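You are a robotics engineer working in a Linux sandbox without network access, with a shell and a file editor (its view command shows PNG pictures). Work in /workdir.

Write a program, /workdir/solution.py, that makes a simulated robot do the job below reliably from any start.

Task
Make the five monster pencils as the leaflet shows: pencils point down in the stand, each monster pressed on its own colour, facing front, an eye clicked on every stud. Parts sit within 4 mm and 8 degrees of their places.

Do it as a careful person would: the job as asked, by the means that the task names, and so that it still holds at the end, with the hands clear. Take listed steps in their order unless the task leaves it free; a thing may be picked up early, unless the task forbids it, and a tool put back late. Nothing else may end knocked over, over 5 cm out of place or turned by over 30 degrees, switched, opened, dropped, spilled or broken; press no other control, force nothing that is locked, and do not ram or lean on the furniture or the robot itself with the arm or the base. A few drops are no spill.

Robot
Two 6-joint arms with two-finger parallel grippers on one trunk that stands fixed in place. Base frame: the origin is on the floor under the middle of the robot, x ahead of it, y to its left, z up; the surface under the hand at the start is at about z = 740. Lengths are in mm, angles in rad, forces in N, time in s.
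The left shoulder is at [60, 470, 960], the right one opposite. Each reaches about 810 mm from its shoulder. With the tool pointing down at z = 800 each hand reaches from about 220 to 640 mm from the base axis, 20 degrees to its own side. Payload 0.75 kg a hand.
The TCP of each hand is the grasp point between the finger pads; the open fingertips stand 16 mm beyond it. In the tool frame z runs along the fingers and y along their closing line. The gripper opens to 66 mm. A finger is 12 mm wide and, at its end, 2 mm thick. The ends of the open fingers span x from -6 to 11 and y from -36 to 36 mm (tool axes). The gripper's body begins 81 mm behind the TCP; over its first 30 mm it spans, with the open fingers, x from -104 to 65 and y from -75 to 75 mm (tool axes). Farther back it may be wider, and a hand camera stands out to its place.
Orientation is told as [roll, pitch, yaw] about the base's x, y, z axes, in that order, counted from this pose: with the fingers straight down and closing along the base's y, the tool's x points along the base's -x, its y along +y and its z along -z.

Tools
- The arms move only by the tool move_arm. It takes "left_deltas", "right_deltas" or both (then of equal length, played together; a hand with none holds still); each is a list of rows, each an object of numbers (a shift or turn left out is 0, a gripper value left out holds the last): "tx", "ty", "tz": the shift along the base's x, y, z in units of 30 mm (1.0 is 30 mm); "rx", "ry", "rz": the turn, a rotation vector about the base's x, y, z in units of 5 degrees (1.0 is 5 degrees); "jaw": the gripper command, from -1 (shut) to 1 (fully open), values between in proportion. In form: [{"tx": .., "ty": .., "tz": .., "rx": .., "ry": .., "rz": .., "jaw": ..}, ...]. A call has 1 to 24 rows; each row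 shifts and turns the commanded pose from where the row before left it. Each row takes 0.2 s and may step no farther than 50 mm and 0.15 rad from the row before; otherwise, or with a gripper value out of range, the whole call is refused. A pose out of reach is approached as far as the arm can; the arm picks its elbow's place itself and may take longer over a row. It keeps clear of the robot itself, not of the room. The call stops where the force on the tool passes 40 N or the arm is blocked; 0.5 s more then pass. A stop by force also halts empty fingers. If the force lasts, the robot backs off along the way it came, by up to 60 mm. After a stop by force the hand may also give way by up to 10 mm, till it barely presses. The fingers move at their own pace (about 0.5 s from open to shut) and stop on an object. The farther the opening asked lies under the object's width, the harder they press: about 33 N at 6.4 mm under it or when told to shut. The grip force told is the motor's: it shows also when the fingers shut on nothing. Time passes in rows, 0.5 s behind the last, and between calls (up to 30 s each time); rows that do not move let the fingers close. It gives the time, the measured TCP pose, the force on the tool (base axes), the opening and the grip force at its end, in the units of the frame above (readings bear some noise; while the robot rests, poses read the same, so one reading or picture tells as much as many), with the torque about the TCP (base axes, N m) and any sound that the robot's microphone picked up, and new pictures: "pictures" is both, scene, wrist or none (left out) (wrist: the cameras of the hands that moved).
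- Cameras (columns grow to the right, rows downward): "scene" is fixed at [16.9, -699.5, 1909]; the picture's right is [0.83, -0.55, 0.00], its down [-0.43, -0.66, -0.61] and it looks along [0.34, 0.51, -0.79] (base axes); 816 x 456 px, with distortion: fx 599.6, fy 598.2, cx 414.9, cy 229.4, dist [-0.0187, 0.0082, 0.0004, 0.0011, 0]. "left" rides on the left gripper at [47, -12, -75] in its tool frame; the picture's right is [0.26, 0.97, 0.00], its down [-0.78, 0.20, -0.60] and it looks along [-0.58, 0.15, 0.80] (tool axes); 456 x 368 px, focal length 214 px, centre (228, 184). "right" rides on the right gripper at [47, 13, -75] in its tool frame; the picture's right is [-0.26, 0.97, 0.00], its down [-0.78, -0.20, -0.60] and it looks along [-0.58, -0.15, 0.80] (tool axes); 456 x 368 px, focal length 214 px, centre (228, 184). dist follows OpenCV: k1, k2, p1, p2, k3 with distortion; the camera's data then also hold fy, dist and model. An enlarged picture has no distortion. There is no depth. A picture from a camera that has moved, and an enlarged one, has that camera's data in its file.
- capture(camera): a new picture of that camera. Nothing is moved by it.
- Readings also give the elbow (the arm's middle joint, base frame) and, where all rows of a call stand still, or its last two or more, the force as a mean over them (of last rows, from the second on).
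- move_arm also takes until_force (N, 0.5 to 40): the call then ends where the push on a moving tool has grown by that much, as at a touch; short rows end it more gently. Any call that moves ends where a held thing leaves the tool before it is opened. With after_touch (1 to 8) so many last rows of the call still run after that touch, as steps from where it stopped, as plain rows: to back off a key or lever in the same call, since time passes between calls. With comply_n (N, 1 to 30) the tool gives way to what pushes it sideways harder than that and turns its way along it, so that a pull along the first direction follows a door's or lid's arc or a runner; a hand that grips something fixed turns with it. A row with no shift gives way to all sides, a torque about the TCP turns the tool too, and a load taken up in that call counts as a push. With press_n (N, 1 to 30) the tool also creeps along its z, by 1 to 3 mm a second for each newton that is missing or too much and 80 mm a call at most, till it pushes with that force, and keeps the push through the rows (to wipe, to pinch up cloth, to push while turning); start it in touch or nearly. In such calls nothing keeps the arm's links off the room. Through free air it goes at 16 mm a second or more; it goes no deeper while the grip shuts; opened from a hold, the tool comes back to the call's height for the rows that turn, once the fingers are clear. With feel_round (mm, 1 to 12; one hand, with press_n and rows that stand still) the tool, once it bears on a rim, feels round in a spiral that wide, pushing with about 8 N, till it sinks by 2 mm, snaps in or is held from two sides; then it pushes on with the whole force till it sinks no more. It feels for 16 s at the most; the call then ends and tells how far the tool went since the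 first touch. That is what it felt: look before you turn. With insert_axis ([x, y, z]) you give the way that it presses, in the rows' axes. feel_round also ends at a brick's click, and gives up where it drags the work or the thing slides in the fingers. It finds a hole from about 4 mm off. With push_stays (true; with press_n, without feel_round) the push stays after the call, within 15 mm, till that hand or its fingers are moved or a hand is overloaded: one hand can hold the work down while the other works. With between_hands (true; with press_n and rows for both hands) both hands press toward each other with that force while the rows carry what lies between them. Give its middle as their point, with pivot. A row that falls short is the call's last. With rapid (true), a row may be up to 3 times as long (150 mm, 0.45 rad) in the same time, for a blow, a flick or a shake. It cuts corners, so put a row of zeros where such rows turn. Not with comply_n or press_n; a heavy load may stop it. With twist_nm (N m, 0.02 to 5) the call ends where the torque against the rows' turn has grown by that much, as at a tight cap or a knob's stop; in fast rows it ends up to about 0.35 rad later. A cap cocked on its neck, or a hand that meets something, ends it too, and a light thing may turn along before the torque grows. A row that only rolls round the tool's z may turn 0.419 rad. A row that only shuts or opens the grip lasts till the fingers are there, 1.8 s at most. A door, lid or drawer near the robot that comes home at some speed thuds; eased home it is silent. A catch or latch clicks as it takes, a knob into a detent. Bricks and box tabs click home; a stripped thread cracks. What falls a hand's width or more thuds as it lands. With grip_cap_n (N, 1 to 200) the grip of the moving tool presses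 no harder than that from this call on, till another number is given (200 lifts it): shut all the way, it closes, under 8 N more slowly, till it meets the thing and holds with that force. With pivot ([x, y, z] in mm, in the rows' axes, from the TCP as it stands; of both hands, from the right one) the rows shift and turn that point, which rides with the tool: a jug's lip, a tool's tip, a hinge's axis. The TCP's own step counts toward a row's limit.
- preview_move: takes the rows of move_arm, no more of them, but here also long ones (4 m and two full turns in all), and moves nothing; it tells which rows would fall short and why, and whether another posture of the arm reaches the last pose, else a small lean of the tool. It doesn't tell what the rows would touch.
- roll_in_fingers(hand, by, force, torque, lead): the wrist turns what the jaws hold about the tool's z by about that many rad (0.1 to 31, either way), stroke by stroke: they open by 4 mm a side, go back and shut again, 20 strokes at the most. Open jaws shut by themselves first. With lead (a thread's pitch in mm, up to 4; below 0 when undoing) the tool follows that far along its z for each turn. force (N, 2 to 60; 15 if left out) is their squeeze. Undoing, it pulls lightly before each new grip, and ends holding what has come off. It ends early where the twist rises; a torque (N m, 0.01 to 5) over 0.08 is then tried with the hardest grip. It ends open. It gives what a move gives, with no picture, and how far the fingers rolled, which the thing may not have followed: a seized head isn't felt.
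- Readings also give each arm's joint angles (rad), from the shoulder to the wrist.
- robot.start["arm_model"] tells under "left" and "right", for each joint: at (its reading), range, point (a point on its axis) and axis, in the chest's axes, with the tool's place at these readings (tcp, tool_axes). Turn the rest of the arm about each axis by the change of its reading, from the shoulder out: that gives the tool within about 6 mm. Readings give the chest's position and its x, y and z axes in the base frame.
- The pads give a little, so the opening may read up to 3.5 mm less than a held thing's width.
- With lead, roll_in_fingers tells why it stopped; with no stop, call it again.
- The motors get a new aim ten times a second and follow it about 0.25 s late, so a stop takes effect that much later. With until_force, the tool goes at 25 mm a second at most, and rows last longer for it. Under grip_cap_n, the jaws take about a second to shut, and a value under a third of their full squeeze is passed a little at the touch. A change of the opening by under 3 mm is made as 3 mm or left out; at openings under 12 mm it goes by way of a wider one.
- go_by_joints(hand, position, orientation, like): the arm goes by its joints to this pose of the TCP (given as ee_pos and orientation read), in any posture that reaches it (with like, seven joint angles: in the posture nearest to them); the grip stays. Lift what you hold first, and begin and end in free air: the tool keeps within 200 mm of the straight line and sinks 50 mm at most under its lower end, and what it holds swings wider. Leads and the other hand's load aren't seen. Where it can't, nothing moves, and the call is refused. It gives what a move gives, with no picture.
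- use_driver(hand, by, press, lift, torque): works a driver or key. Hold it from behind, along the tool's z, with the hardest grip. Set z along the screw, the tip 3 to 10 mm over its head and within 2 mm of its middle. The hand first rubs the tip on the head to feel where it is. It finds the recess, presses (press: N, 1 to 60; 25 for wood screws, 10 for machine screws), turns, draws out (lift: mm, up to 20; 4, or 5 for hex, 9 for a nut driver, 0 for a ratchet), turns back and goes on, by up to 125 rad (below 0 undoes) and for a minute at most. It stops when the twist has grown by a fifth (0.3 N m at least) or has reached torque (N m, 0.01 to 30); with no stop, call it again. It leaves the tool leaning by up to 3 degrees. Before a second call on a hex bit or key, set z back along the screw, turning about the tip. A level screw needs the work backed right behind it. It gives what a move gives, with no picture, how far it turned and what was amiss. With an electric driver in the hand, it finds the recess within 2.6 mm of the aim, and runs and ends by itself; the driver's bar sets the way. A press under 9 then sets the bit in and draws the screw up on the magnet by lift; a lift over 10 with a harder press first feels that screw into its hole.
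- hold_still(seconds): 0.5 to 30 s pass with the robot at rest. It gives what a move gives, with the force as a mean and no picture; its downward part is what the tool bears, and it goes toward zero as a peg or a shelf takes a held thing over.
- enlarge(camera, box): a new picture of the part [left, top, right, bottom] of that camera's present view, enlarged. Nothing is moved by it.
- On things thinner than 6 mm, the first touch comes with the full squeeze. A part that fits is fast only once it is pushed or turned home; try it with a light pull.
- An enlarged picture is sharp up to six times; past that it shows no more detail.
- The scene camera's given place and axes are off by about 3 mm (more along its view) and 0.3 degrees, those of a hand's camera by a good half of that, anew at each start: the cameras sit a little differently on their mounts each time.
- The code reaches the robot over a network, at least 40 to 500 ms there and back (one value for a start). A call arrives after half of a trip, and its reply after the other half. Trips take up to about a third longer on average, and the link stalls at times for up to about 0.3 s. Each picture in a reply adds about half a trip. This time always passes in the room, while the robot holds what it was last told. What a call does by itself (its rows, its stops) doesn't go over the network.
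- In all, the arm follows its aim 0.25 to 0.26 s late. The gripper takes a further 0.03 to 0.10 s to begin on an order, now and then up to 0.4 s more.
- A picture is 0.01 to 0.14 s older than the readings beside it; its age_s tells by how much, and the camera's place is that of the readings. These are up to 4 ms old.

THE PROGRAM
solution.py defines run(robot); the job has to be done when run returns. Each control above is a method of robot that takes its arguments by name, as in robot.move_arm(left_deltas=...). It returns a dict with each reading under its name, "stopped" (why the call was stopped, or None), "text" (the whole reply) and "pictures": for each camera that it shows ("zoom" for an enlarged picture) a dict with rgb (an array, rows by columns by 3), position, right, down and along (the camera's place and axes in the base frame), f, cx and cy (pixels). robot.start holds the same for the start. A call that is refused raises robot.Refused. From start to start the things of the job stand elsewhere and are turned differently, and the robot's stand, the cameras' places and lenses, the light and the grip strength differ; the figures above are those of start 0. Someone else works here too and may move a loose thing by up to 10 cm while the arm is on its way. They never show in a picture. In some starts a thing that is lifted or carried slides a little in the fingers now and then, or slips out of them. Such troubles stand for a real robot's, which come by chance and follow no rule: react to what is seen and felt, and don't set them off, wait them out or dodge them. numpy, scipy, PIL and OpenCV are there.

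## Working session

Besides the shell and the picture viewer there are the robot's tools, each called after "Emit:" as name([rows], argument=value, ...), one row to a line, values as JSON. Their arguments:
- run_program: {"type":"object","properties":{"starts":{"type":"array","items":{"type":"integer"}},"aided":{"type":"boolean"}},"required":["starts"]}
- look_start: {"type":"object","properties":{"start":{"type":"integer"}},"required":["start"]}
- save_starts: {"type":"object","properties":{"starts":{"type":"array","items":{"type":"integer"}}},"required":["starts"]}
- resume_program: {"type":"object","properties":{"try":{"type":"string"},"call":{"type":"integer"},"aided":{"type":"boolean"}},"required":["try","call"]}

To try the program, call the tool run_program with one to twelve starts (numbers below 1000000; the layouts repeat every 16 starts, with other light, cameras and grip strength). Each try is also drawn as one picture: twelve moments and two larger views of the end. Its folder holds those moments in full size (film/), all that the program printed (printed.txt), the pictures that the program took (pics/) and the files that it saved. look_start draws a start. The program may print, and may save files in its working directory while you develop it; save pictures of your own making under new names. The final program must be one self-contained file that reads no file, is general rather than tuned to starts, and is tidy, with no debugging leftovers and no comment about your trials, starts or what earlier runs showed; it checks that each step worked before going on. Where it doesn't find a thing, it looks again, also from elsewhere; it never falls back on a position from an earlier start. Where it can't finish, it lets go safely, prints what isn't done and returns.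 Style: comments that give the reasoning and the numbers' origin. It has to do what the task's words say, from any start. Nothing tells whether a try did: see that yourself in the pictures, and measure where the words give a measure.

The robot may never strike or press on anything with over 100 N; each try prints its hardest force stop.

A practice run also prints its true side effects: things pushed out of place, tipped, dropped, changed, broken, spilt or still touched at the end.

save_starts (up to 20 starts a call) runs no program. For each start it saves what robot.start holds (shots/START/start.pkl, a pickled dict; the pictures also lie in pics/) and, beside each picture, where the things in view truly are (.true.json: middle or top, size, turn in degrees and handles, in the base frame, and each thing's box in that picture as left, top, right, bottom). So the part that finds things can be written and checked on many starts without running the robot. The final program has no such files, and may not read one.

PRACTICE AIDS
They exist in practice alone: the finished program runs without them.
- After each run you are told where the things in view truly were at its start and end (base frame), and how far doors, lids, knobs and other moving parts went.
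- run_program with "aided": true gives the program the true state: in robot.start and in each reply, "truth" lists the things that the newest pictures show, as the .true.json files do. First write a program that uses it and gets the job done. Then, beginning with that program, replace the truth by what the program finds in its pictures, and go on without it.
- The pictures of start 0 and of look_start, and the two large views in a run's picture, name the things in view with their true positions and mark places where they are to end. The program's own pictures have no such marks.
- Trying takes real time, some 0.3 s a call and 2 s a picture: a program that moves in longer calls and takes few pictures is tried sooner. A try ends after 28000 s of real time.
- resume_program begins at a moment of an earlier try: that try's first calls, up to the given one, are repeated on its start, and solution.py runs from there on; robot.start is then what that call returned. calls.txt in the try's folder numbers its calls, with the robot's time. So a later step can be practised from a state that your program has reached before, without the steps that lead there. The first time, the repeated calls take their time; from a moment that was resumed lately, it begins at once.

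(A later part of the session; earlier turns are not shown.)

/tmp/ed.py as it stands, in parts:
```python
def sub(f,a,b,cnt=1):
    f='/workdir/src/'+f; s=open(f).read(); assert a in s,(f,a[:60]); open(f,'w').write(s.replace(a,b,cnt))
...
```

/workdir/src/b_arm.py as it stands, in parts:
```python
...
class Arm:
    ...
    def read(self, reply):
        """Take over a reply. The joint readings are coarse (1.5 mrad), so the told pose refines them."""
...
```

```bash
cd /workdir && cat src/k_job.py src/l_run.py src/s_dev.py
```

```text
# ---------------------------------------------------------------- taking and putting down

WIDTHS = {'pencil': (3, 10), 'monster': (24, 52), 'eye': (13, 23)}      # the opening on each, least and most


def check_hold(arm):
    least, most = WIDTHS[arm.held.kind]
    if not least < arm.gap < most:
        raise Trouble('the %s is not in the %s hand' % (arm.lose(), arm.name))


def grasp(arm, part, grip):
    """Come at a part from above, measure it with this hand's camera and grip it."""
    p, R = grip.pose(part.place, part.axes)
    out = way_out(R)
    arm.rig.other(arm).park()
    if arm.gap < OPEN - 4:
        arm.fingers(OPEN)
    if part.kind == 'pencil':
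        arm.travel(arm.joints(p + LIFT * UP, R), hold=2)
        inspect_pencil(arm.rig.kept(arm.view(arm.picture())), part, part.axes[:, 1])  #dev
        #final inspect_pencil(arm.view(arm.picture()), part, part.axes[:, 1])
    elif part.kind == 'monster':
        top = sight_twice(arm, p + LIFT * out, R, part.place + FLANGE * UP,
                          lambda view, guess, reach: sight_crown(view, part, guess, reach)[0], 12)
        part.move(top - FLANGE * UP, part.axes)
    else:
        part.move(sight_twice(arm, p + 36 * out, R, part.place, sight_ball, 12), part.axes)
    p, R = grip.pose(part.place, part.axes)
    arm.slide(p + 28 * out, R, jaw=grips_for(part.kind)[2], hold=1)
    arm.settle(grip.at, part.place + 25 * out, R, (1.5, 1.5, 5, 0.04, 0.04, 0.04), 2)
    arm.slide(p + 4 * out, R, step=6, hold=1)
    arm.settle(grip.at, part.place, R, (0.6, 0.6, 1, 0.025, 0.025, 0.025), 6)
    if part.kind != 'pencil': arm.zoom(part.place, 30)  #dev
    was = arm.local(part.place)  #dev
    arm.fingers(0)
    log('   gripped', part, arm.gap, was - grip.at, arm.local(part.place) - grip.at, gap_to_truth(arm.rig, part))  #dev
    arm.hold(part)
    arm.origin = part.place, part.axes
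    arm.grip.at[1] = 0      # the pads have centred it
    check_hold(arm)


def take(arm, part, grip):
    grasp(arm, part, grip)
    if part.kind != 'pencil': arm.zoom(part.place, 30)  #dev
    start, R = part.place, arm.pose()[1]
    if part.kind == 'monster':      # it jams on its peg unless it is drawn off upright
        arm.draw(arm.grip.at, UP, 26)
    arm.slide(start + LIFT * UP - R @ arm.grip.at, R, step=8, hold=1)
    check_hold(arm)
    log('   lifted', part.place - start, gap_to_truth(arm.rig, part))  #dev


def let_go(arm, friction=None):
    """Ease off, open, and draw the hand up; by the readings while the fingers are beside the part."""
    at, part = arm.grip.at, arm.held
    if friction is not None:
        arm.relax(at, friction)
    log('   relaxed', part.place, np.degrees(heading(part.axes[:, 0])), arm.force, arm.gap, gap_to_truth(arm.rig, part))  #dev
    arm.lose()
    arm.fingers(min(arm.gap + (9 if part.kind == 'eye' else 18), OPEN))
    log('   opened', arm.where(at) - part.place, arm.gap, gap_to_truth(arm.rig, part))  #dev
    if part.kind == 'pencil' and part.placed:
        arm.retreat(-45 * arm.pose()[1][:, 2])
        return
    out = way_out(arm.pose()[1])
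    arm.draw(at, out, 12)
    arm.retreat((28 if part.kind == 'eye' else 55) * out)


def touch_down(arm, point, target, R, free, depth, most, aside):
    """Lower a point of the tool through a target, to `depth` under it or till it bears with `most` N.

    Down to `free` over the target nothing can touch, so the lag there is friction alone; it goes
    lower only once it is within `aside` of the line, and slowly. Gives that friction.
    """
    arm.slide(target + (free + 22) * UP - R @ point, R, step=8, hold=1)
    arm.rig.heard, lags, waited = '', [], 0
    for _ in range(40):
        off, before = arm.where(point) - target, arm.lag(point)
        wait = free < off[2] < free + 3 and norm(off[:2]) > aside and waited < 4
        waited += wait
        sink = 0.1 if wait else 2.5 if -10 < off[2] < free + 9 else 5
        arm.nudge(point, target, R, (aside, aside, 1, 0.025, 0.025, 0.03), sink)
        height, lag = arm.where(point)[2] - target[2], arm.lag(point)
        if free < height < off[2] - 1 or not lags and height < off[2] - 1:
            lags += [before, lag]
        log('    down', arm.where(point) - target, np.degrees(turn_between(R, arm.pose()[1])), 'lag', arm.lag(point), arm.force)  #dev
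        # in free air the lag is up to 17 N, by the arm's posture
        if 'snap' in arm.rig.heard or height < -depth or lag > max(lags + [17] * (height > free + 6), default=17) + most:
            break
    return max(lags, default=0.)


def press(arm, point, target, R, friction, aside):
    """Press on toward a target till a snap is heard, with 26 N at most. Gives whether it was."""
    for _ in range(24):
        if 'snap' in arm.rig.heard or arm.lag(point) > friction + 26 or arm.force[2] > 32:
            break
        arm.nudge(point, target, R, (aside, aside, 1, 0.015, 0.015, 0.015), 4)
        log('    press', arm.where(point) - target, np.degrees(turn_between(R, arm.pose()[1])), 'lag', arm.lag(point), arm.force)  #dev
    log('   CLICK' if 'snap' in arm.rig.heard else '   NO CLICK', arm.where(point) - target)  #dev
    return 'snap' in arm.rig.heard


def withdraw(arm, point, friction, far):
    """Take a part back up that has not gone in."""
    log('   BLOCKED')  #dev
    arm.relax(point, friction)
    arm.draw(point, UP, far)
    check_hold(arm)


def put_down(arm, place, axes):
    """Set the held part down on the mat and let go of it."""
    part, (p, R) = arm.held, arm.grip.pose(place, axes)
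    arm.rig.other(arm).park()
    arm.travel(arm.joints(p + LIFT * UP, R), hold=1)
    check_hold(arm)
    let_go(arm, touch_down(arm, arm.grip.at, place, R, 6, 8, 3, 1.5))
    part.move(place, axes)


def fetch(rig, part, placing):
    """Get a part into a hand that can place it, by way of the mat if need be. Gives the arm."""
    for _ in range(3):
        if part.kind != 'pencil' and not part.known:
            (inspect_eye if part.kind == 'eye' else inspect_monster)(rig, part)
        arm, grip, stop = choose(rig, part, placing)
        take(arm, part, grip)
        if stop is None:
            return arm
        put_down(arm, *stop)
    raise Trouble('no hand can bring the %s to its place' % part)


def fetch_turned(rig, part, place, turned, extra, solids, rise):
    """Fetch a part that may go to its place with any of the `turned` axes, each at an extra cost.

    Gives the arm, and the axes that suit the grip it got.
    """
    placing = np.min([efforts(rig, part.kind, place, axes, solids, rise) + e for axes, e in zip(turned, extra)], 0)
    arm = fetch(rig, part, placing)
    costs = [effort(arm, arm.grip.only(None), place, axes, solids, grips_for(part.kind)[2], rise)[0] for axes in turned]
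    return arm, turned[np.argmin(costs + extra)]


# ---------------------------------------------------------------- the leaflet's steps

def stand_pencil(rig, pencil):
    world, turns = rig.world, np.radians(np.arange(-40, 21, 10))
    rise = PENCIL_LENGTH / 2 - HOLE_DEPTH       # of a standing pencil's middle over its hole
    home = world.hole(pencil.colour) + rise * UP
    arm, axes = fetch_turned(rig, pencil, home, turn(2, turns), np.abs(turns), world.solids([pencil]), 78)
    arm.travel(arm.joints(*arm.grip.pose(home + 78 * UP, axes)), hold=1)
    for _ in range(2):
        check_hold(arm)
        hole = sight_hole(arm, pencil)
        rig.other(arm).park()
        point, R = arm.grip.at - PENCIL_LENGTH / 2 * arm.grip.axes[:, 2], axes @ arm.grip.axes.T
        friction = touch_down(arm, point, hole, R, 3, HOLE_DEPTH - 9, 7, 1)
        log('   depth', arm.where(point) - hole)  #dev
        if arm.where(point)[2] < hole[2] - 25:      # from there it slides home by itself
            break
        withdraw(arm, point, friction, hole[2] + 24 - arm.where(point)[2])
    else:
        raise Trouble('the %s does not go into its hole' % pencil)
    check_hold(arm)
    pencil.placed = True
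    let_go(arm, friction)
    pencil.move(home, np.eye(3))


def check_pencil(rig, pencil):
    """Its end has to show over its hole."""
    top = pencil.place + PENCIL_LENGTH / 2 * UP
    seen = sight_top(face(rig, top, (-60, -50, -40), from_above, [pencil]).zoom(top, 36), pencil.colour, top, 16)
    log('   top', seen.point - top, seen.score, true(rig, 'pencil', pencil.place))  #dev
    if seen.score < 0.22:
        raise Trouble('the %s is not seen in its hole' % pencil)
    pencil.checked = True


def press_monster(rig, monster):
    """Press a monster on. Where no arm reaches so, it goes on turned and is set right afterward."""
    world, colour, turns = rig.world, monster.colour, np.radians(np.arange(-50, 51, 10))
    top = upright = world.hole(colour) + (PENCIL_LENGTH - HOLE_DEPTH) * UP
    arm, axes = fetch_turned(rig, monster, top, world.front() @ turn(2, turns), turns ** 2 + 0.8 * (turns != 0),
                             world.solids([monster, world.pencils[colour]]), 66)
    p, R = arm.grip.pose(top + (34 - SOCKET) * UP, axes)
    socket = arm.grip.at + SOCKET * arm.grip.axes[:, 2]
    log('   yaw', np.degrees(heading(axes[:, 0])))  #dev
    for _ in range(2):
        top = sight_twice(arm, p, R, top, lambda view, guess, reach: sight_top(view, colour, guess, reach), 14)
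        check_hold(arm)
        arm.zoom(monster.place, 30); log('   hover', top - upright, gap_to_truth(rig, monster), true(rig, 'pencil', world.pencils[colour].place))  #dev
        friction = touch_down(arm, socket, top, R, 3, 6, 5, 0.5)
        if arm.where(socket)[2] < top[2] - 5:
            break
        withdraw(arm, socket, friction, 12)
    else:
        raise Trouble('the %s does not go onto its pencil' % monster)
    # A leaning pencil would be wedged in its hole, so the push brings it half way upright.
    if not press(arm, socket, np.r_[(top + upright)[:2] / 2, top[2]], R, friction, 1.2):
        withdraw(arm, socket, friction, 36)
        raise Trouble('the %s does not click' % monster)
    monster.placed = True
    let_go(arm, friction)


def turn_front(rig, monster):
    """See that a monster sits on its pencil with all its eyes so far, and turn it till it faces front."""
    world, (grips, liking, _) = rig.world, grips_for('monster')
    for attempt in range(4):
        above = inspect_monster(rig, monster)
        for stud, eye in list(monster.eyes.items()):
            ball = sight_ball(above, eye.place, 7)
            pupil = sight_pupil(above, ball.point + monster.axes @ PUPIL, 6); b = ball.at_height(eye.place[2]) - pupil.at_height(eye.place[2] + PUPIL[2]); log('   has eye', ball.score, pupil.score, np.degrees(heading(b)), norm(b[:2]), true(rig, 'eye', eye.place))  #dev
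            if ball.score < 0.2:
                world.eyes.remove(monster.eyes.pop(stud))
                raise Trouble('the %s has lost an eye' % monster)
        askew = abs(wrap(heading(monster.axes[:, 0]) - heading(world.front()[:, 0])))
        if askew < np.radians(3.5 + attempt):       # the leaflet allows 8, and the look is good to 2
            monster.checked = True
            return
        solids = world.solids([monster, world.pencils[monster.colour]])
        # the shut fingers, too, have to pass the eyes
        shut = [effort(arm, grips, monster.place, monster.axes, solids, 34, 0) for arm in rig.arms]
        costs = 2 * liking + shut + sum(efforts(rig, 'monster', monster.place, a, solids) for a in (monster.axes, world.front()))
        arm, grip = cheapest(rig, monster, costs)
        grasp(arm, monster, grip)
        place, start, swing = monster.place, arm.pose()[1], turn_between(monster.axes, world.front())
        for share in np.linspace(0, 1, int(askew / 0.12) + 2)[1:]:
            arm.nudge(arm.grip.at, place, rotation(share * swing) @ start, (0.7, 0.7, 1, 0.02, 0.02, 0.01))
            log('    turn', monster.place - place, np.degrees(turn_between(world.front(), monster.axes)), arm.force)  #dev
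        arm.settle(arm.grip.at, place, rotation(swing) @ start, (1.5, 1.5, 2, 0.03, 0.03, 0.01), 3)
        let_go(arm)
    raise Trouble('the %s does not stay facing front' % monster)


def seating(rig, monster, stud, beside):
    """The cost of each arm and grip for an eye on a stud, with eyes on the studs `beside` it."""
    solids = rig.world.solids([monster]) + [solid(monster.stud(k) + EYE_HEIGHT * UP, radius=EYE_RADIUS) for k in beside]
    return efforts(rig, 'eye', monster.stud(stud) + EYE_HEIGHT * UP, rig.world.front(), solids, 32)


def press_eye(rig, monster):
    """Click an eye on a bare stud, with its pupil to the front.

    Two eyes are only 4 apart, too little for a finger: the stud that is easier to get at beside
    an eye is left for last. The eye that suits it best is taken.
    """
    world, bare = rig.world, monster.bare_studs()
    loose = {eye: taking(rig, eye) for eye in world.eyes if not eye.placed}
    if not loose:
        raise Trouble('no loose eye is to be seen')
    if len(bare) == 2:
        fetching = np.minimum(np.min(list(loose.values()), 0), 4 + grips_for('eye')[1])
        bare.sort(key=lambda first: np.min(fetching + seating(rig, monster, 1 - first, [first])))
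    stud, placing = bare[0], seating(rig, monster, bare[0], [])
    while True:
        eye = min(loose, key=lambda eye: min(np.min(loose[eye] + placing), 4 + loose[eye].min()))
        if eye.known:
            break
        inspect_eye(rig, eye)
        loose[eye] = taking(rig, eye)
    arm = fetch(rig, eye, placing)

    def sight(view, guess, reach):
        from_crown = monster.stud(stud) - monster.place - FLANGE * UP
        crown, angle = sight_crown(view, monster, guess - from_crown, reach)
        return sight_stud(view, monster.colour, crown.point + turn(2, angle) @ from_crown, 4)

    foot = arm.grip.at - EYE_HEIGHT * arm.grip.axes[:, 2]
    for _ in range(2):
        p, R = arm.grip.pose(monster.stud(stud) + (EYE_HEIGHT + 32) * UP, world.front())
        flange = sight_twice(arm, p, R, monster.stud(stud), sight, 16)
        monster.move(monster.place + flange - monster.stud(stud), monster.axes)
        check_hold(arm)
        arm.zoom(eye.place, 30); log('   hover', stud, gap_to_truth(rig, eye), gap_to_truth(rig, monster))  #dev
        friction = touch_down(arm, foot, flange, R, 7, 0, 5, 0.4)
        arm.zoom(flange + 10 * UP, 30); log('   at', gap_to_truth(rig, eye), gap_to_truth(rig, monster))  #dev
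        # The pin is 5 high: an eye that bears higher than that has missed it.
        if arm.where(foot)[2] < flange[2] + 4.2 and press(arm, foot, flange, R, friction, 0.7) or 'snap' in rig.heard:
            break
        withdraw(arm, foot, friction, 12)
    else:
        raise Trouble('the eye does not click onto the %s' % monster)
    eye.placed, monster.eyes[stud], monster.finished = True, eye, False
    let_go(arm, friction)
    ball = sight_ball(arm.zoom(eye.place, 40), eye.place, 12)
    log('   left', ball.point - eye.place, ball.score, gap_to_truth(rig, eye), true(rig, 'monster', monster.place), true(rig, 'eye', eye.place))  #dev
    monster.move(monster.place + (ball.point - monster.stud(stud)) * [1, 1, 0], monster.axes)
    if ball.score < 0.2 or 'pop' in rig.heard:
        turn_front(rig, monster)


def check_finished(rig, monster):
    """Pressing the eyes on may have turned it."""
    turn_front(rig, monster)
    monster.finished = True


# ---------------------------------------------------------------- the whole job

def undone(world):
    """What is left to do, in the leaflet's order: the step, its part and words for it."""
    pencils, monsters = world.pencils.values(), world.monsters.values()
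    return ([(check_pencil, p, 'may not stand in its hole') if p.placed else (stand_pencil, p, 'is not in the stand')
             for p in pencils if not p.checked]
            + [(turn_front, m, 'may not face front') if m.placed else (press_monster, m, 'is not on its pencil')
               for m in monsters if not m.checked]
            + [(press_eye, m, 'lacks an eye') for m in monsters for _ in m.bare_studs()]
            + [(check_finished, m, 'has not had its last check') for m in monsters if not m.finished])


def back_off(arm):
    """From wherever a step ended, get the hand up into free air, leaving what is already placed."""
    if arm.held and arm.held.placed:
        let_go(arm)
    elif arm.clearance(arm.q, arm.obstacles())[0] < 12:
        if not arm.held:
            arm.fingers(min(arm.gap + 6, OPEN))
        arm.draw(np.zeros(3), UP if arm.held else way_out(arm.pose()[1]), 45)


def empty(arm):
    """Put a pencil back where it lay, and anything else on the mat, well away from the stand."""
    world, part = arm.rig.world, arm.held
    if part:
        def cost(stop):
            return (effort(arm, arm.grip.only(None), *stop, world.solids([part]), arm.gap + 12)[0]
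                    + (stop[0] - world.holes[2]) @ world.front()[:, 0] / 50)

        put_down(arm, *(arm.origin if part.kind == 'pencil' else min(stops(world, part), key=cost)))


def recover(rig):
    """After trouble: get clear, empty the hands and see anew where everything is."""
    for action, arm in itertools.product((back_off, empty), rig.arms):
        action(arm)
    if rig.world.surveyed:
        survey_again(rig)


def finish(rig):
    """Leave the hands empty and drawn back, as far as that can be done."""
    for arm in rig.arms:
        for action in back_off, empty, Arm.park:
            try:
                action(arm)
            except Trouble as trouble:
                print('While finishing:', trouble)


def work(rig):
    while rig.failures < 6 and undone(rig.world):
        try:
            if rig.failures:
                recover(rig)
            if not rig.world.surveyed:
                first_survey(rig)
            step, part, _ = undone(rig.world)[0]
            rig.tag = '%s %s' % (step.__name__[6:], part.colour); checkpoint(rig, '%d' % rig.calls); log('==', step.__name__, part, 'time', rig.time)  #dev
            step(rig, part)
            rig.failures = 0
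        except Trouble as trouble:
            print('Trouble:', trouble)
            log('TROUBLE', trouble, rig.calls)  #dev
            rig.failures += 1
            if rig.failures > 3: break  #dev
        except Exception:  #dev
            import traceback; log(traceback.format_exc()); print('CRASH'); return  #dev
    finish(rig)
    for _, part, words in undone(rig.world):
        log('Not done: the %s %s.' % (part, words))  #dev
        #final print('Not done: the %s %s.' % (part, words))


def run(robot):
    work(restore(robot, BLOB) if robot.start['time'] > 1 else Rig(robot, World()))  #dev
    #final work(Rig(robot, World()))


def checkpoint(rig, name):  #dev
    robot, rig.robot = rig.robot, None  #dev
    import io  #dev
    class P(pickle.Pickler):  #dev
        def persistent_id(s, o): return o.__name__ if isinstance(o, type) and o in (Rig, Arm, World, Part, Grip) else None  #dev
    def flat(o):  #dev
        return dict(o.__dict__)  #dev
    parts = rig.world.parts(); W = flat(rig.world)  #dev
    for k in ('pencils', 'monsters', 'eyes'): W.pop(k)  #dev
    A = [{**flat(a), 'rig': None, 'held': parts.index(a.held) if a.held else None, 'grip': a.grip and tuple(a.grip)} for a in rig.arms]  #dev
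    pickle.dump((rig.calls, W, [{**flat(p), 'eyes': {k: parts.index(e) for k, e in p.eyes.items()}} for p in parts], A, getattr(rig, 'memo', {})), open('ck_%s.pkl' % name, 'wb')); rig.robot = robot  #dev
    log('CHECKPOINT', name, rig.calls)  #dev
def restore(robot, blob):  #dev
    import base64  #dev
    calls, W, P, A, memo = pickle.loads(base64.b64decode(blob)); w = World(); w.__dict__.update(W); parts = []  #dev
    for d in P:  #dev
        p = Part.__new__(Part); p.__dict__.update(d); parts.append(p)  #dev
        if p.kind == 'eye': w.eyes.append(p)  #dev
        else: getattr(w, p.kind + 's')[p.colour] = p  #dev
    for p in parts: p.eyes = {k: parts[i] for k, i in getattr(p, 'eyes', {}).items()}; p.held = getattr(p, 'held', False); p.known = getattr(p, 'known', False); p.finished = getattr(p, 'finished', False); p.checked = getattr(p, 'checked', p.placed)  #dev
    w.surveyed = True  #dev
    rig = Rig.__new__(Rig); rig.robot, rig.world, rig.calls, rig.truth, rig.nviews, rig.tag, rig.memo, rig.heard = robot, w, calls, robot.start.get('truth'), 0, '', memo, ''  #dev
    rig.time = rig.failures = 0  #dev
    rig.arms = tuple(Arm.__new__(Arm) for a in A)  #dev
    for a, d in zip(rig.arms, A): a.__dict__.update(d); a.rig = rig; a.held = None if d['held'] is None else parts[d['held']]; a.grip = d['grip'] and Grip(*d['grip'])  #dev
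    return rig  #dev
def true(rig, kind, p):  #dev
    T = [t for t in rig.truth or [] if t['name'].endswith(kind)]  #dev
    if not T: return None  #dev
    t = min(T, key=lambda t: norm(np.array(t['centre']) - p)); return t['centre'], t['yaw'] + 90, t['tilt']  #dev
def gap_to_truth(rig, part):  #dev
    t = true(rig, part.kind, part.place)  #dev
    return t and norm(part.place - t[0]) < 30 and ('T', part.place - t[0], round(np.degrees(heading(part.axes[:, 0])) - t[1]), t[2])  #dev
```

```bash
cd /workdir && cat src/g_world.py src/h_plan.py src/j_look.py
```

```text
# ---------------------------------------------------------------- the things on the table

# Each kind as a rounded box in its own axes: half sizes and radius. A pencil's z runs from its
# point to its end.
BODIES = {'pencil': ((0, 0, 83.5), 4.), 'monster': ((4, 10, 9), 13.), 'eye': ((0, 0, 0), 9.5)}


class Part:
    """A pencil, monster or eye, with its origin and axes as last known."""

    def __init__(self, kind, colour, place=np.zeros(3), axes=np.eye(3)):
        self.kind, self.colour, self.place, self.axes = kind, colour, place, axes
        self.known = False      # it has had a close look since it was last moved
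        self.placed = False
        self.checked = False    # it has been seen in its place
        self.eyes, self.finished = {}, False    # of a monster: its eyes by their studs, and seen so

    def __str__(self):
        return '%s %s' % (self.colour, self.kind)

    def move(self, place, axes):
        """Note a new pose; the eyes on a monster go along."""
        self.place, self.axes = place, axes
        for stud, eye in self.eyes.items():
            eye.move(self.stud(stud) + EYE_HEIGHT * axes[:, 2], axes)

    def stud(self, index):
        return self.place + self.axes @ studs_of(self.colour)[index]

    def bare_studs(self):
        return [k for k in range(len(studs_of(self.colour))) if k not in self.eyes]

    def solid(self):
        return solid(self.place, *BODIES[self.kind], self.axes)

    def balls(self):
        """Balls that fill it, in its own axes."""
        half, radius = BODIES[self.kind]
        centres = np.transpose(combinations(*(np.linspace(-h, h, int(np.ceil(h / radius)) + 1) for h in half)))
        return np.c_[centres, np.full(len(centres), radius)]


def lying(way):
    """Axes of a lying pencil; its x, which is ahead once it stands, points down."""
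    return np.stack([-UP, np.cross(way, -UP), way], 1)


class World:
    """What is known of the table. Until it is surveyed, all up to 80 over it counts as solid."""

    def __init__(self):
        self.surveyed, self.level, self.holes = False, MAT, None
        self.pencils, self.monsters = ({c: Part(kind, c) for c in COLOURS} for kind in ('pencil', 'monster'))
        self.eyes, self.fixtures, self.pegs = [], [], {}
        self.blanks = []        # where an eye seemed to be and none was

    def parts(self):
        return [*self.pencils.values(), *self.monsters.values(), *self.eyes]

    def hole(self, colour):
        return self.holes[list(COLOURS).index(colour)]

    def front(self):
        """The stand's axes: x from its front to its back."""
        return turn(2, heading(self.holes[0] - self.holes[-1]) - np.pi / 2)

    def solids(self, without=()):
        """The mat, the robot's own plate (up to x 215 and z 833), the stand, and then all else."""
        mat = solid([600, 0, self.level - 500], (600, 1500, 500))
        plate = solid([-285, 0, 333], (500, 1500, 500), 4)
        if self.holes is None:
            return [mat, plate, solid([600, 0, MAT], (400, 1500, 80))]
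        stand = solid(self.holes.mean(0) - STAND_HEIGHT / 2 * UP, (*STAND_HALF, STAND_HEIGHT / 2), 0, self.front())
        return [mat, plate, stand] + self.fixtures + [part.solid() for part in self.parts() if part not in without]


# ---------------------------------------------------------------- choosing poses

LIFT = 50.      # a monster's peg is 28 deep in it


def near(solids, point, within):
    return [s for s in solids if distance(point, [s]) < within]


def vantage(arm, points, rises, wish, hidden_by, keep_off):
    """Joint angles for a look at the first of the points that shows them all, and their cost.

    The line of sight rises by one of `rises` (degrees); `wish` puts a cost on its direction. It
    lies in the plane between the open fingers, 10 to 50 degrees off the tool's axis, which may
    be spun round it. It has to pass `hidden_by`, and the arm has to keep off `keep_off`.
    """
    side, rise, far, off, spin = combinations(np.arange(36), rises, (135, 170, 220, 290, 380),
                                              (10, 30, 50), np.arange(-120, 121, 30.))
    frame = turn(2, np.radians(10 * side)) @ turn(1, -np.radians(rise))
    sight, R = frame[:, :, 0], frame @ turn(0, np.radians(spin)) @ tool(0, 90 - off)
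    camera = points[0] - far[:, None] * sight
    p = camera - R @ arm.mount[0]
    q = arm.joints(p, R)
    cost = (arm.strain(q) + 0.12 * np.nan_to_num(np.abs(q - arm.q).sum(1)) + (far - 135) / 90
            + 0.1 * (np.abs(spin) / 90 + np.abs(off - 30) / 20) + wish(sight) + arm.rig.whim(12)[side // 3])
    order = np.flatnonzero(np.isfinite(cost))
    for point in points:
        cost[order] += 4 * ramp(arm.outlook(((point - p[order])[:, None] @ R[order])[:, 0]), 25, 0) ** 2
    order = order[np.argsort(cost[order])]
    line = points[0] + np.linspace(0.06, 1, 30)[:, None, None] * (camera[order] - points[0])
    order = order[distance(line, near(hidden_by, points[0], 380)).min(0) > 5]
    for first in range(0, len(order), 80):
        some = order[first:first + 80]
        some = some[arm.clearance(q[some], keep_off, OPEN) > 16]
        if len(some):
            return q[some[0]], cost[some[0]]
    return None, np.inf


def grips_for(kind):
    """The ways to hold a kind of part, a cost for each, and the opening to come at it with.

    The pads' middle is at x 2.5, and the fingers end at z 16.
    """
    if kind == 'pencil':        # 10 behind its middle, which is between the rack's rails
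        tilt, depth = combinations((70, 80, 90, 60), (8, 13, 15))
        R, cost = tool(0, tilt), np.abs(tilt - 70) / 40 + (depth - 8) / 5
        at = np.c_[np.full(len(R), 2.5), 0 * depth, depth] - 10 * R[:, 2]
        return Grip(at, np.swapaxes(R, 1, 2)), cost, 26.
    if kind == 'monster':       # across its width or its depth, as square as may be
        face, askew, tilt = combinations((0, 90, -90, 180), np.arange(-24, 25, 6.), (28, 34, 40, 46, 52, 60, 70))
        R, cost = tool(face + askew, tilt), (askew / 24) ** 2 + 0.2 * (face % 180 > 0) + ((tilt - 40) / 25) ** 2
        return Grip(np.tile([2.5, 0, 6], (len(R), 1)), np.swapaxes(R, 1, 2)), cost, 60.
    # An eye: the pupil, 3 in radius, may hardly stand out of the ball toward a pad, and no corner
    # of a fingertip may come lower than its foot. Past a roll of 105 the camera can't see under it.
    azimuth, tilt, roll = combinations(np.arange(-180, 180, 10.), np.arange(12, 53, 8.), np.arange(-105, 106, 15.))
    R = tool(azimuth, tilt, roll)
    pupil = np.abs(R[:, :, 1] @ PUPIL)
    cost = 0.3 * (roll / 90) ** 2 + ramp(pupil, 5, 7.2) ** 2
    fit = (pupil < 7.2) & (np.abs(R[:, 2]) @ [7.5, 14.5, 3.5] < EYE_HEIGHT)
    return Grip(np.tile([2.5, 0, 12.5], (fit.sum(), 1)), np.swapaxes(R[fit], 1, 2)), cost[fit], 26.


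def effort(arm, grips, place, axes, solids, gap, rise=LIFT):
    """For each grip, the cost of holding a part at a pose and `rise` over it; infinite if it can't be.

    A nearly straight elbow and a turned forearm both make fine moves and pushes go astray.
    Fingertips may come close to the mat; from other things the hand should keep 8.
    """
    p, R = grips.pose(place, axes)
    q, above = arm.joints(p, R), arm.joints(p + rise * UP, R)
    awkward = ramp(q[..., 2], 1.3, 0.5) ** 2 + 0.3 * (np.abs(q[..., 3]) + np.abs(q - above).sum(-1))
    cost = arm.strain(q) + arm.strain(above) + np.nan_to_num(awkward)
    reached = np.isfinite(cost)
    room, over_mat = (arm.clearance(q[reached], some, gap) for some in (near(solids[1:], place, 250), solids[:1]))
    tight = 4 * ramp(room, 8, 0) ** 3 + ramp(over_mat, 3, -1) ** 2
    cost[reached] += np.where((room > 0.5) & (over_mat > -0.5), tight, np.inf)
    return cost


def efforts(rig, kind, place, axes, solids, rise=LIFT):
    """The effort for each arm and each grip of a kind of part."""
    grips, _, gap = grips_for(kind)
    return np.array([effort(arm, grips, place, axes, solids, gap, rise) for arm in rig.arms])


def taking(rig, part):
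    """The cost of taking a part where it is, for each arm and grip."""
    return grips_for(part.kind)[1] + efforts(rig, part.kind, part.place, part.axes, rig.world.solids([part]))


def cheapest(rig, part, costs):
    """The arm and the grip with the least cost."""
    if not np.isfinite(costs.min()):
        raise Trouble('no hand can bring the %s to its place' % part)
    side, index = np.unravel_index(np.argmin(costs + 0.5 * rig.whim(costs.shape)), costs.shape)
    grip = grips_for(part.kind)[0].only(index)
    log('  grip', part, rig.arms[side].name, 'az', np.degrees(heading(grip.axes[2])), 'tilt', np.degrees(np.arccos(-grip.axes[2, 2])), 'slant', np.degrees(grip.axes[1, 2]), 'xz', grip.axes[0, 2], 'cost', costs.min())  #dev
    return rig.arms[side], grip


def stops(world, part):
    """Poses of a part at rest on the mat (upright, but a pencil lying) with room for a hand round it.

    The mat reaches 195 in front of the stand's middle.
    """
    x, y = combinations((-95, -120, -145, -165), np.arange(-160, 161, 40))
    spots = world.holes[2] + np.c_[x, y, 0 * x] @ world.front().T
    spots[:, 2] = world.level + {'pencil': 3.5, 'monster': -SOCKET, 'eye': EYE_HEIGHT}[part.kind]
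    others, balls = world.solids([part])[1:], part.balls()
    room = distance(spots + 10 * UP, others)
    poses = [(spot, lying(axes[:, 0]) if part.kind == 'pencil' else axes)
             for spot in spots[room > min(45, room.max() - 8)] for axes in turn(2, np.radians(np.arange(-180, 180, 30)))]
    return [(place, axes) for place, axes in poses
            if (distance(place + balls[:, :3] @ axes.T, near(others, place, 110)) > balls[:, 3] + 12).all()]


def choose(rig, part, placing):
    """The arm and grip to take a part with; and a pose on the mat, if it has to change grips there.

    `placing` is the cost of doing the job with each arm and grip. A change costs 1, and is
    looked for only where the best single grip is a bad one.
    """
    world, (grips, liking, gap), first = rig.world, grips_for(part.kind), taking(rig, part)
    plans = [(np.min(first + placing), first + placing, None)]
    if plans[0][0] > 4:
        useful, bare = np.isfinite(np.minimum(first, placing)).any(0), world.solids()[:3]
        for stop in stops(world, part):
            there = np.full(first.shape, np.inf)
            there[:, useful] = [effort(arm, grips.only(useful), *stop, bare, gap) for arm in rig.arms]
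            plans.append((np.min(first + there) + np.min(liking + there + placing) + 1, first + there, stop))
    cost, costs, stop = min(plans, key=lambda plan: plan[0])
    log('  choose', cost, plans[0][0], stop and (stop[0], np.degrees(heading(stop[1][:, 0])).round()))  #dev
    return *cheapest(rig, part, costs), stop


# ---------------------------------------------------------------- looking closely

def toward(azimuth, weight=1.):
    """A wish that the line of sight heads this way; 40 degrees off costs `weight`."""
    return lambda sight: weight * (wrap(heading(sight) - azimuth) / 0.7) ** 2


def athwart(line):
    """A wish that it heads across this line: 50 degrees or more from it, and 32 at least."""
    def wish(sight):
        apart = np.abs(np.sin(heading(sight) - heading(line)))
        return np.where(apart > 0.53, 2 * ramp(apart, 0.77, 0.53) ** 2, np.inf)
    return wish


def face(rig, target, rises, wish, parts, heights=()):
    """Bring a free hand's camera to face the target, which lies in these parts. Gives the arm.

    The picture also shows the points at `heights` over the target.
    """
    choices = []
    for arm in rig.arms:
        other = rig.other(arm)
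        if not arm.held:
            busy = other.solids(None if other.held else PARKED)
            hidden_by, keep_off = rig.world.solids(parts) + busy, rig.world.solids() + busy
            choices.append((arm, *vantage(arm, target + np.outer((0, *heights), UP), rises, wish, hidden_by, keep_off)))
    arm, q, cost = min(choices, key=lambda choice: choice[2])
    log('  face', arm.name, target, cost)  #dev
    if q is None:
        raise Trouble('no hand can get a look at %s' % target.round())
    other = rig.other(arm)
    if not other.held:
        other.park()
    arm.travel(q, hold=2, jaw=OPEN)
    return arm


def inspect_pencil(view, pencil, across):
    """Bring a pencil's line up to date, in the plane that it spans with `across`."""
    across = unit(across - pencil.axes[:, 2] * (across @ pencil.axes[:, 2]))
    sheet = Mosaic([view], pencil.place, (115, 45), 1, (pencil.axes[:, 2], across))
    middle, way, score = find_line(sheet, pencil.colour, np.arange(-24, 25, 2.))
    along = (middle - pencil.place) @ way
    log('   pencil line', pencil.axes.T @ (middle - pencil.place), np.degrees(way @ across), score)  #dev
    if score < 0.12:
        raise Trouble('the %s is not where it was' % pencil)
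    pencil.move(middle - along * way, rotation(np.cross(pencil.axes[:, 2], way)) @ pencil.axes)


def from_above(sight):
    return 3 + 3 * sight[:, 2]


def inspect_monster(rig, monster):
    """Find a standing monster's pose from two sides: its place by its studs, its turn by its mouth.

    On its pencil it leans by some degrees, which the shaft shows; the mouth would seem turned by that.
    """
    top, colour = monster.place + FLANGE * UP, monster.colour
    own = [monster, *monster.eyes.values(), rig.world.pencils[colour]]
    monster.move(monster.place, turn(2, heading(monster.axes[:, 0])))
    above = face(rig, top, (-70, -62, -54), from_above, own).zoom(top, 50)
    first, angle = sight_crown(above, monster, top, 20, np.radians(np.arange(-90, 90, 4)))
    top = first.at_height(top[2])
    if not monster.placed or abs(angle) < 0.6:
        monster.move(top - FLANGE * UP, turn(2, angle) @ monster.axes)
    observer = face(rig, monster.place, (-36, -28, -20), toward(heading(monster.axes[:, 0])), own, (26, -38))
    front = observer.zoom(monster.place - 5 * UP, 56)
    second, _ = sight_crown(front, monster, top, 9)
    top, miss = meeting([first, second])
    top, axes = second.nearest(top), np.eye(3)      # the two hands may disagree by some mm
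    if monster.placed:
        shaft = sight_shaft(front, colour, top - 68 * UP, 10)
        if shaft.score < 0.2:
            raise Trouble('the %s is not on its pencil' % monster)
        axes = rotation(np.cross(UP, unit(top - shaft.point)))
    place = top - FLANGE * axes[:, 2]
    angle, plain = face_turn(front, colour, place, axes, np.radians(np.arange(-180, 180, 2)))
    log('   monster', place, np.degrees(angle), 'pair', np.degrees(heading(monster.axes[:, 0])), 'scores', first.score, second.score, plain, 'miss', miss, 'lean', np.degrees(axes[:2, 2]), true(rig, 'monster', place))  #dev
    if min(first.score, second.score) < 0.22 or miss > 4 or plain < 0.03 or abs(place[2] - monster.place[2]) > 9:
        raise Trouble('the %s is not as it should be' % monster)
    monster.move(place, turn(2, angle))
    monster.known = True
    return above


def inspect_eye(rig, eye):
    """Find an upright eye's pose by its ball and its pupil, from above."""
    above = face(rig, eye.place, (-75, -67, -59), from_above, [eye]).zoom(eye.place, 36)
    pupil = sight_pupil(above, eye.place + eye.axes @ PUPIL, 12)
    ball = sight_ball(above, pupil.at_height(eye.place[2] + PUPIL[2]) - PUPIL[2] * UP, 13)
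    place = ball.at_height(eye.place[2])
    back = place - pupil.at_height(eye.place[2] + PUPIL[2])
    log('   eye', place, np.degrees(heading(back)), 'scores', ball.score, pupil.score, norm(back[:2]), true(rig, 'eye', place))  #dev
    if ball.score < 0.18 or pupil.score < 0.25:
        rig.world.blanks.append(eye.place)
        raise Trouble('the eye is not where it was')
    eye.move(place, turn(2, heading(back)))
    eye.known = True


def sight_twice(arm, p, R, guess, sight, reach):
    """Find a point with an arm's own camera: from beside a pose, then from about there, where it stays.

    The arms' errors, up to 7 mm between them, hardly change over so short a way. So what is
    measured like this at taking and again at placing fits together within a millimetre.
    """
    height, sightings = guess[2], []
    for sideways in (60, -60, 50, -50, 40, -40), (0,):
        shifts = np.transpose(combinations(np.arange(-36, 37, 6), sideways, (0, -8, -16, -28)))
        q = arm.joints(p + shifts @ R.T, R)
        cost = (arm.strain(q) + np.abs(shifts) @ [1 / 40, -1 / 30, 1 / 25]
                + 6 * ramp(arm.outlook((guess - p) @ R - shifts), 24, 4) ** 2
                + 9 * ramp(arm.clearance(q, arm.obstacles()), 14, 2) ** 2 + arm.rig.whim(len(q)))
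        log('   look', shifts[cost.argmin()], arm.outlook((guess - p) @ R - shifts)[cost.argmin()], arm.clearance(q[cost.argmin()], arm.obstacles()), cost.min())  #dev
        arm.travel(q[cost.argmin()], hold=2)
        sightings.append(sight(arm.zoom(guess, reach + 24), guess, reach))
        guess = sightings[-1].point
    point, miss = meeting(sightings)
    log('   twice', point, 'dz', point[2] - height, 'miss', miss, 'scores', *[s.score for s in sightings])  #dev
    if miss > 1 or abs(point[2] - height) > 8 or min(s.score for s in sightings) < 0.22:
        raise Trouble('the thing at %s is not as expected' % guess.round())
    return point


def sight_hole(arm, pencil):
    """Measure a held pencil and its hole with the other hand's camera. Gives the hole.

    A picture tells exactly how far left or right of the hole the pencil is, wherever its camera
    truly stands. So a second one, from another side if that can be had, settles the rest.
    """
    rig, hole = arm.rig, arm.rig.world.hole(pencil.colour)
    across, sight = pencil.axes[:, 0], None     # the pads keep the pencil in the plane between them
    for _ in range(2):
        try:
            observer = face(rig, hole + 55 * UP, (-35, -25), athwart(across), [pencil], (-55, 40, 80))
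        except Trouble:
            if sight is None:
                raise
            break
        view = rig.kept(observer.view(observer.picture()))  #dev
        #final view = observer.view(observer.picture())
        inspect_pencil(view, pencil, across)
        top = Mosaic([view], hole, 22, 0.5)
        seen, score = top.best(top.blur(1 - top.ring(top.grey, 0, 5.4) / (top.ring(top.grey, 7.2, 10) + 1), 0.7) * (norm(top.at, axis=2) < 12))
        log('   hole', seen - hole, score)  #dev
        if score < 0.2:
            raise Trouble('the hole for the %s is not where it was' % pencil)
        normal = np.cross(UP, seen - view.place)
        hole = seen if sight is None else hole + across * ((seen - hole) @ normal) / (across @ normal)
        across = sight = unit(np.cross(normal, UP))
        if arm.clearance(arm.q, observer.solids())[0] < 0: log('   OVERLAP')  #dev
    arm.hold(pencil)
    log('   pencil in grip', arm.grip.at, np.degrees(arm.grip.axes[1, 2]), hole - rig.world.hole(pencil.colour))  #dev
    return hole
```

```bash
cd /workdir && cat > /tmp/e.py <<'EOF'
exec(open('/workdir/dev/ed.py').read())
sub('k_job.py', """        # in free air the lag is up to 17 N, by the arm's posture
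        if 'snap' in arm.rig.heard or height < -depth or lag > max(lags + [17] * (height > free + 6), default=17) + most:
""", """        usual = max(lags) if lags and height < free + 6 else 17     # the most that any posture has in free air
        if 'snap' in arm.rig.heard or height < -depth or lag > usual + most:
""")
EOF
cat dev/ed.py; python3 /tmp/e.py; python3 build.py; cat dev/fakeall.sh; timeout 500 python3 dev/fake.py 0
```

```text
def sub(f,a,b,cnt=1):
    f='/workdir/src/'+f; s=open(f).read(); assert a in s,(f,a[:60]); open(f,'w').write(s.replace(a,b,cnt))
def between(f,a,b,new):
    f='/workdir/src/'+f; s=open(f).read(); i=s.index(a); j=s.index(b,i) if b else len(s); open(f,'w').write(s[:i]+new+s[j:])
def add(f,t): open('/workdir/src/'+f,'a').write(t)
cd /workdir; for p in "0 4" "1 2" "5 6" "7 11" "15 13"; do for n in $p; do python3 dev/fake.py $n & done; wait; done; for n in 0 4 1 2 5 6 7 11 15 13; do echo $n staged $(grep -c "choose.*array" /tmp/fake$n.txt) $(grep "yaw" /tmp/fake$n.txt | awk '{print $2}') maxcost $(grep "grip .*cost" /tmp/fake$n.txt | awk '{print $NF}' | sort -n | tail -3) look $(grep "look " /tmp/fake$n.txt | awk '{print $NF}' | sort -n | tail -3); grep -E "TROUBLE|Error|line |MARGIN|OVERLAP|BLOCKED|NO CLICK" /tmp/fake$n.txt | head -12; done
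0 calls 931 sim 2320 pics 186 cpu 62 undone 0
```

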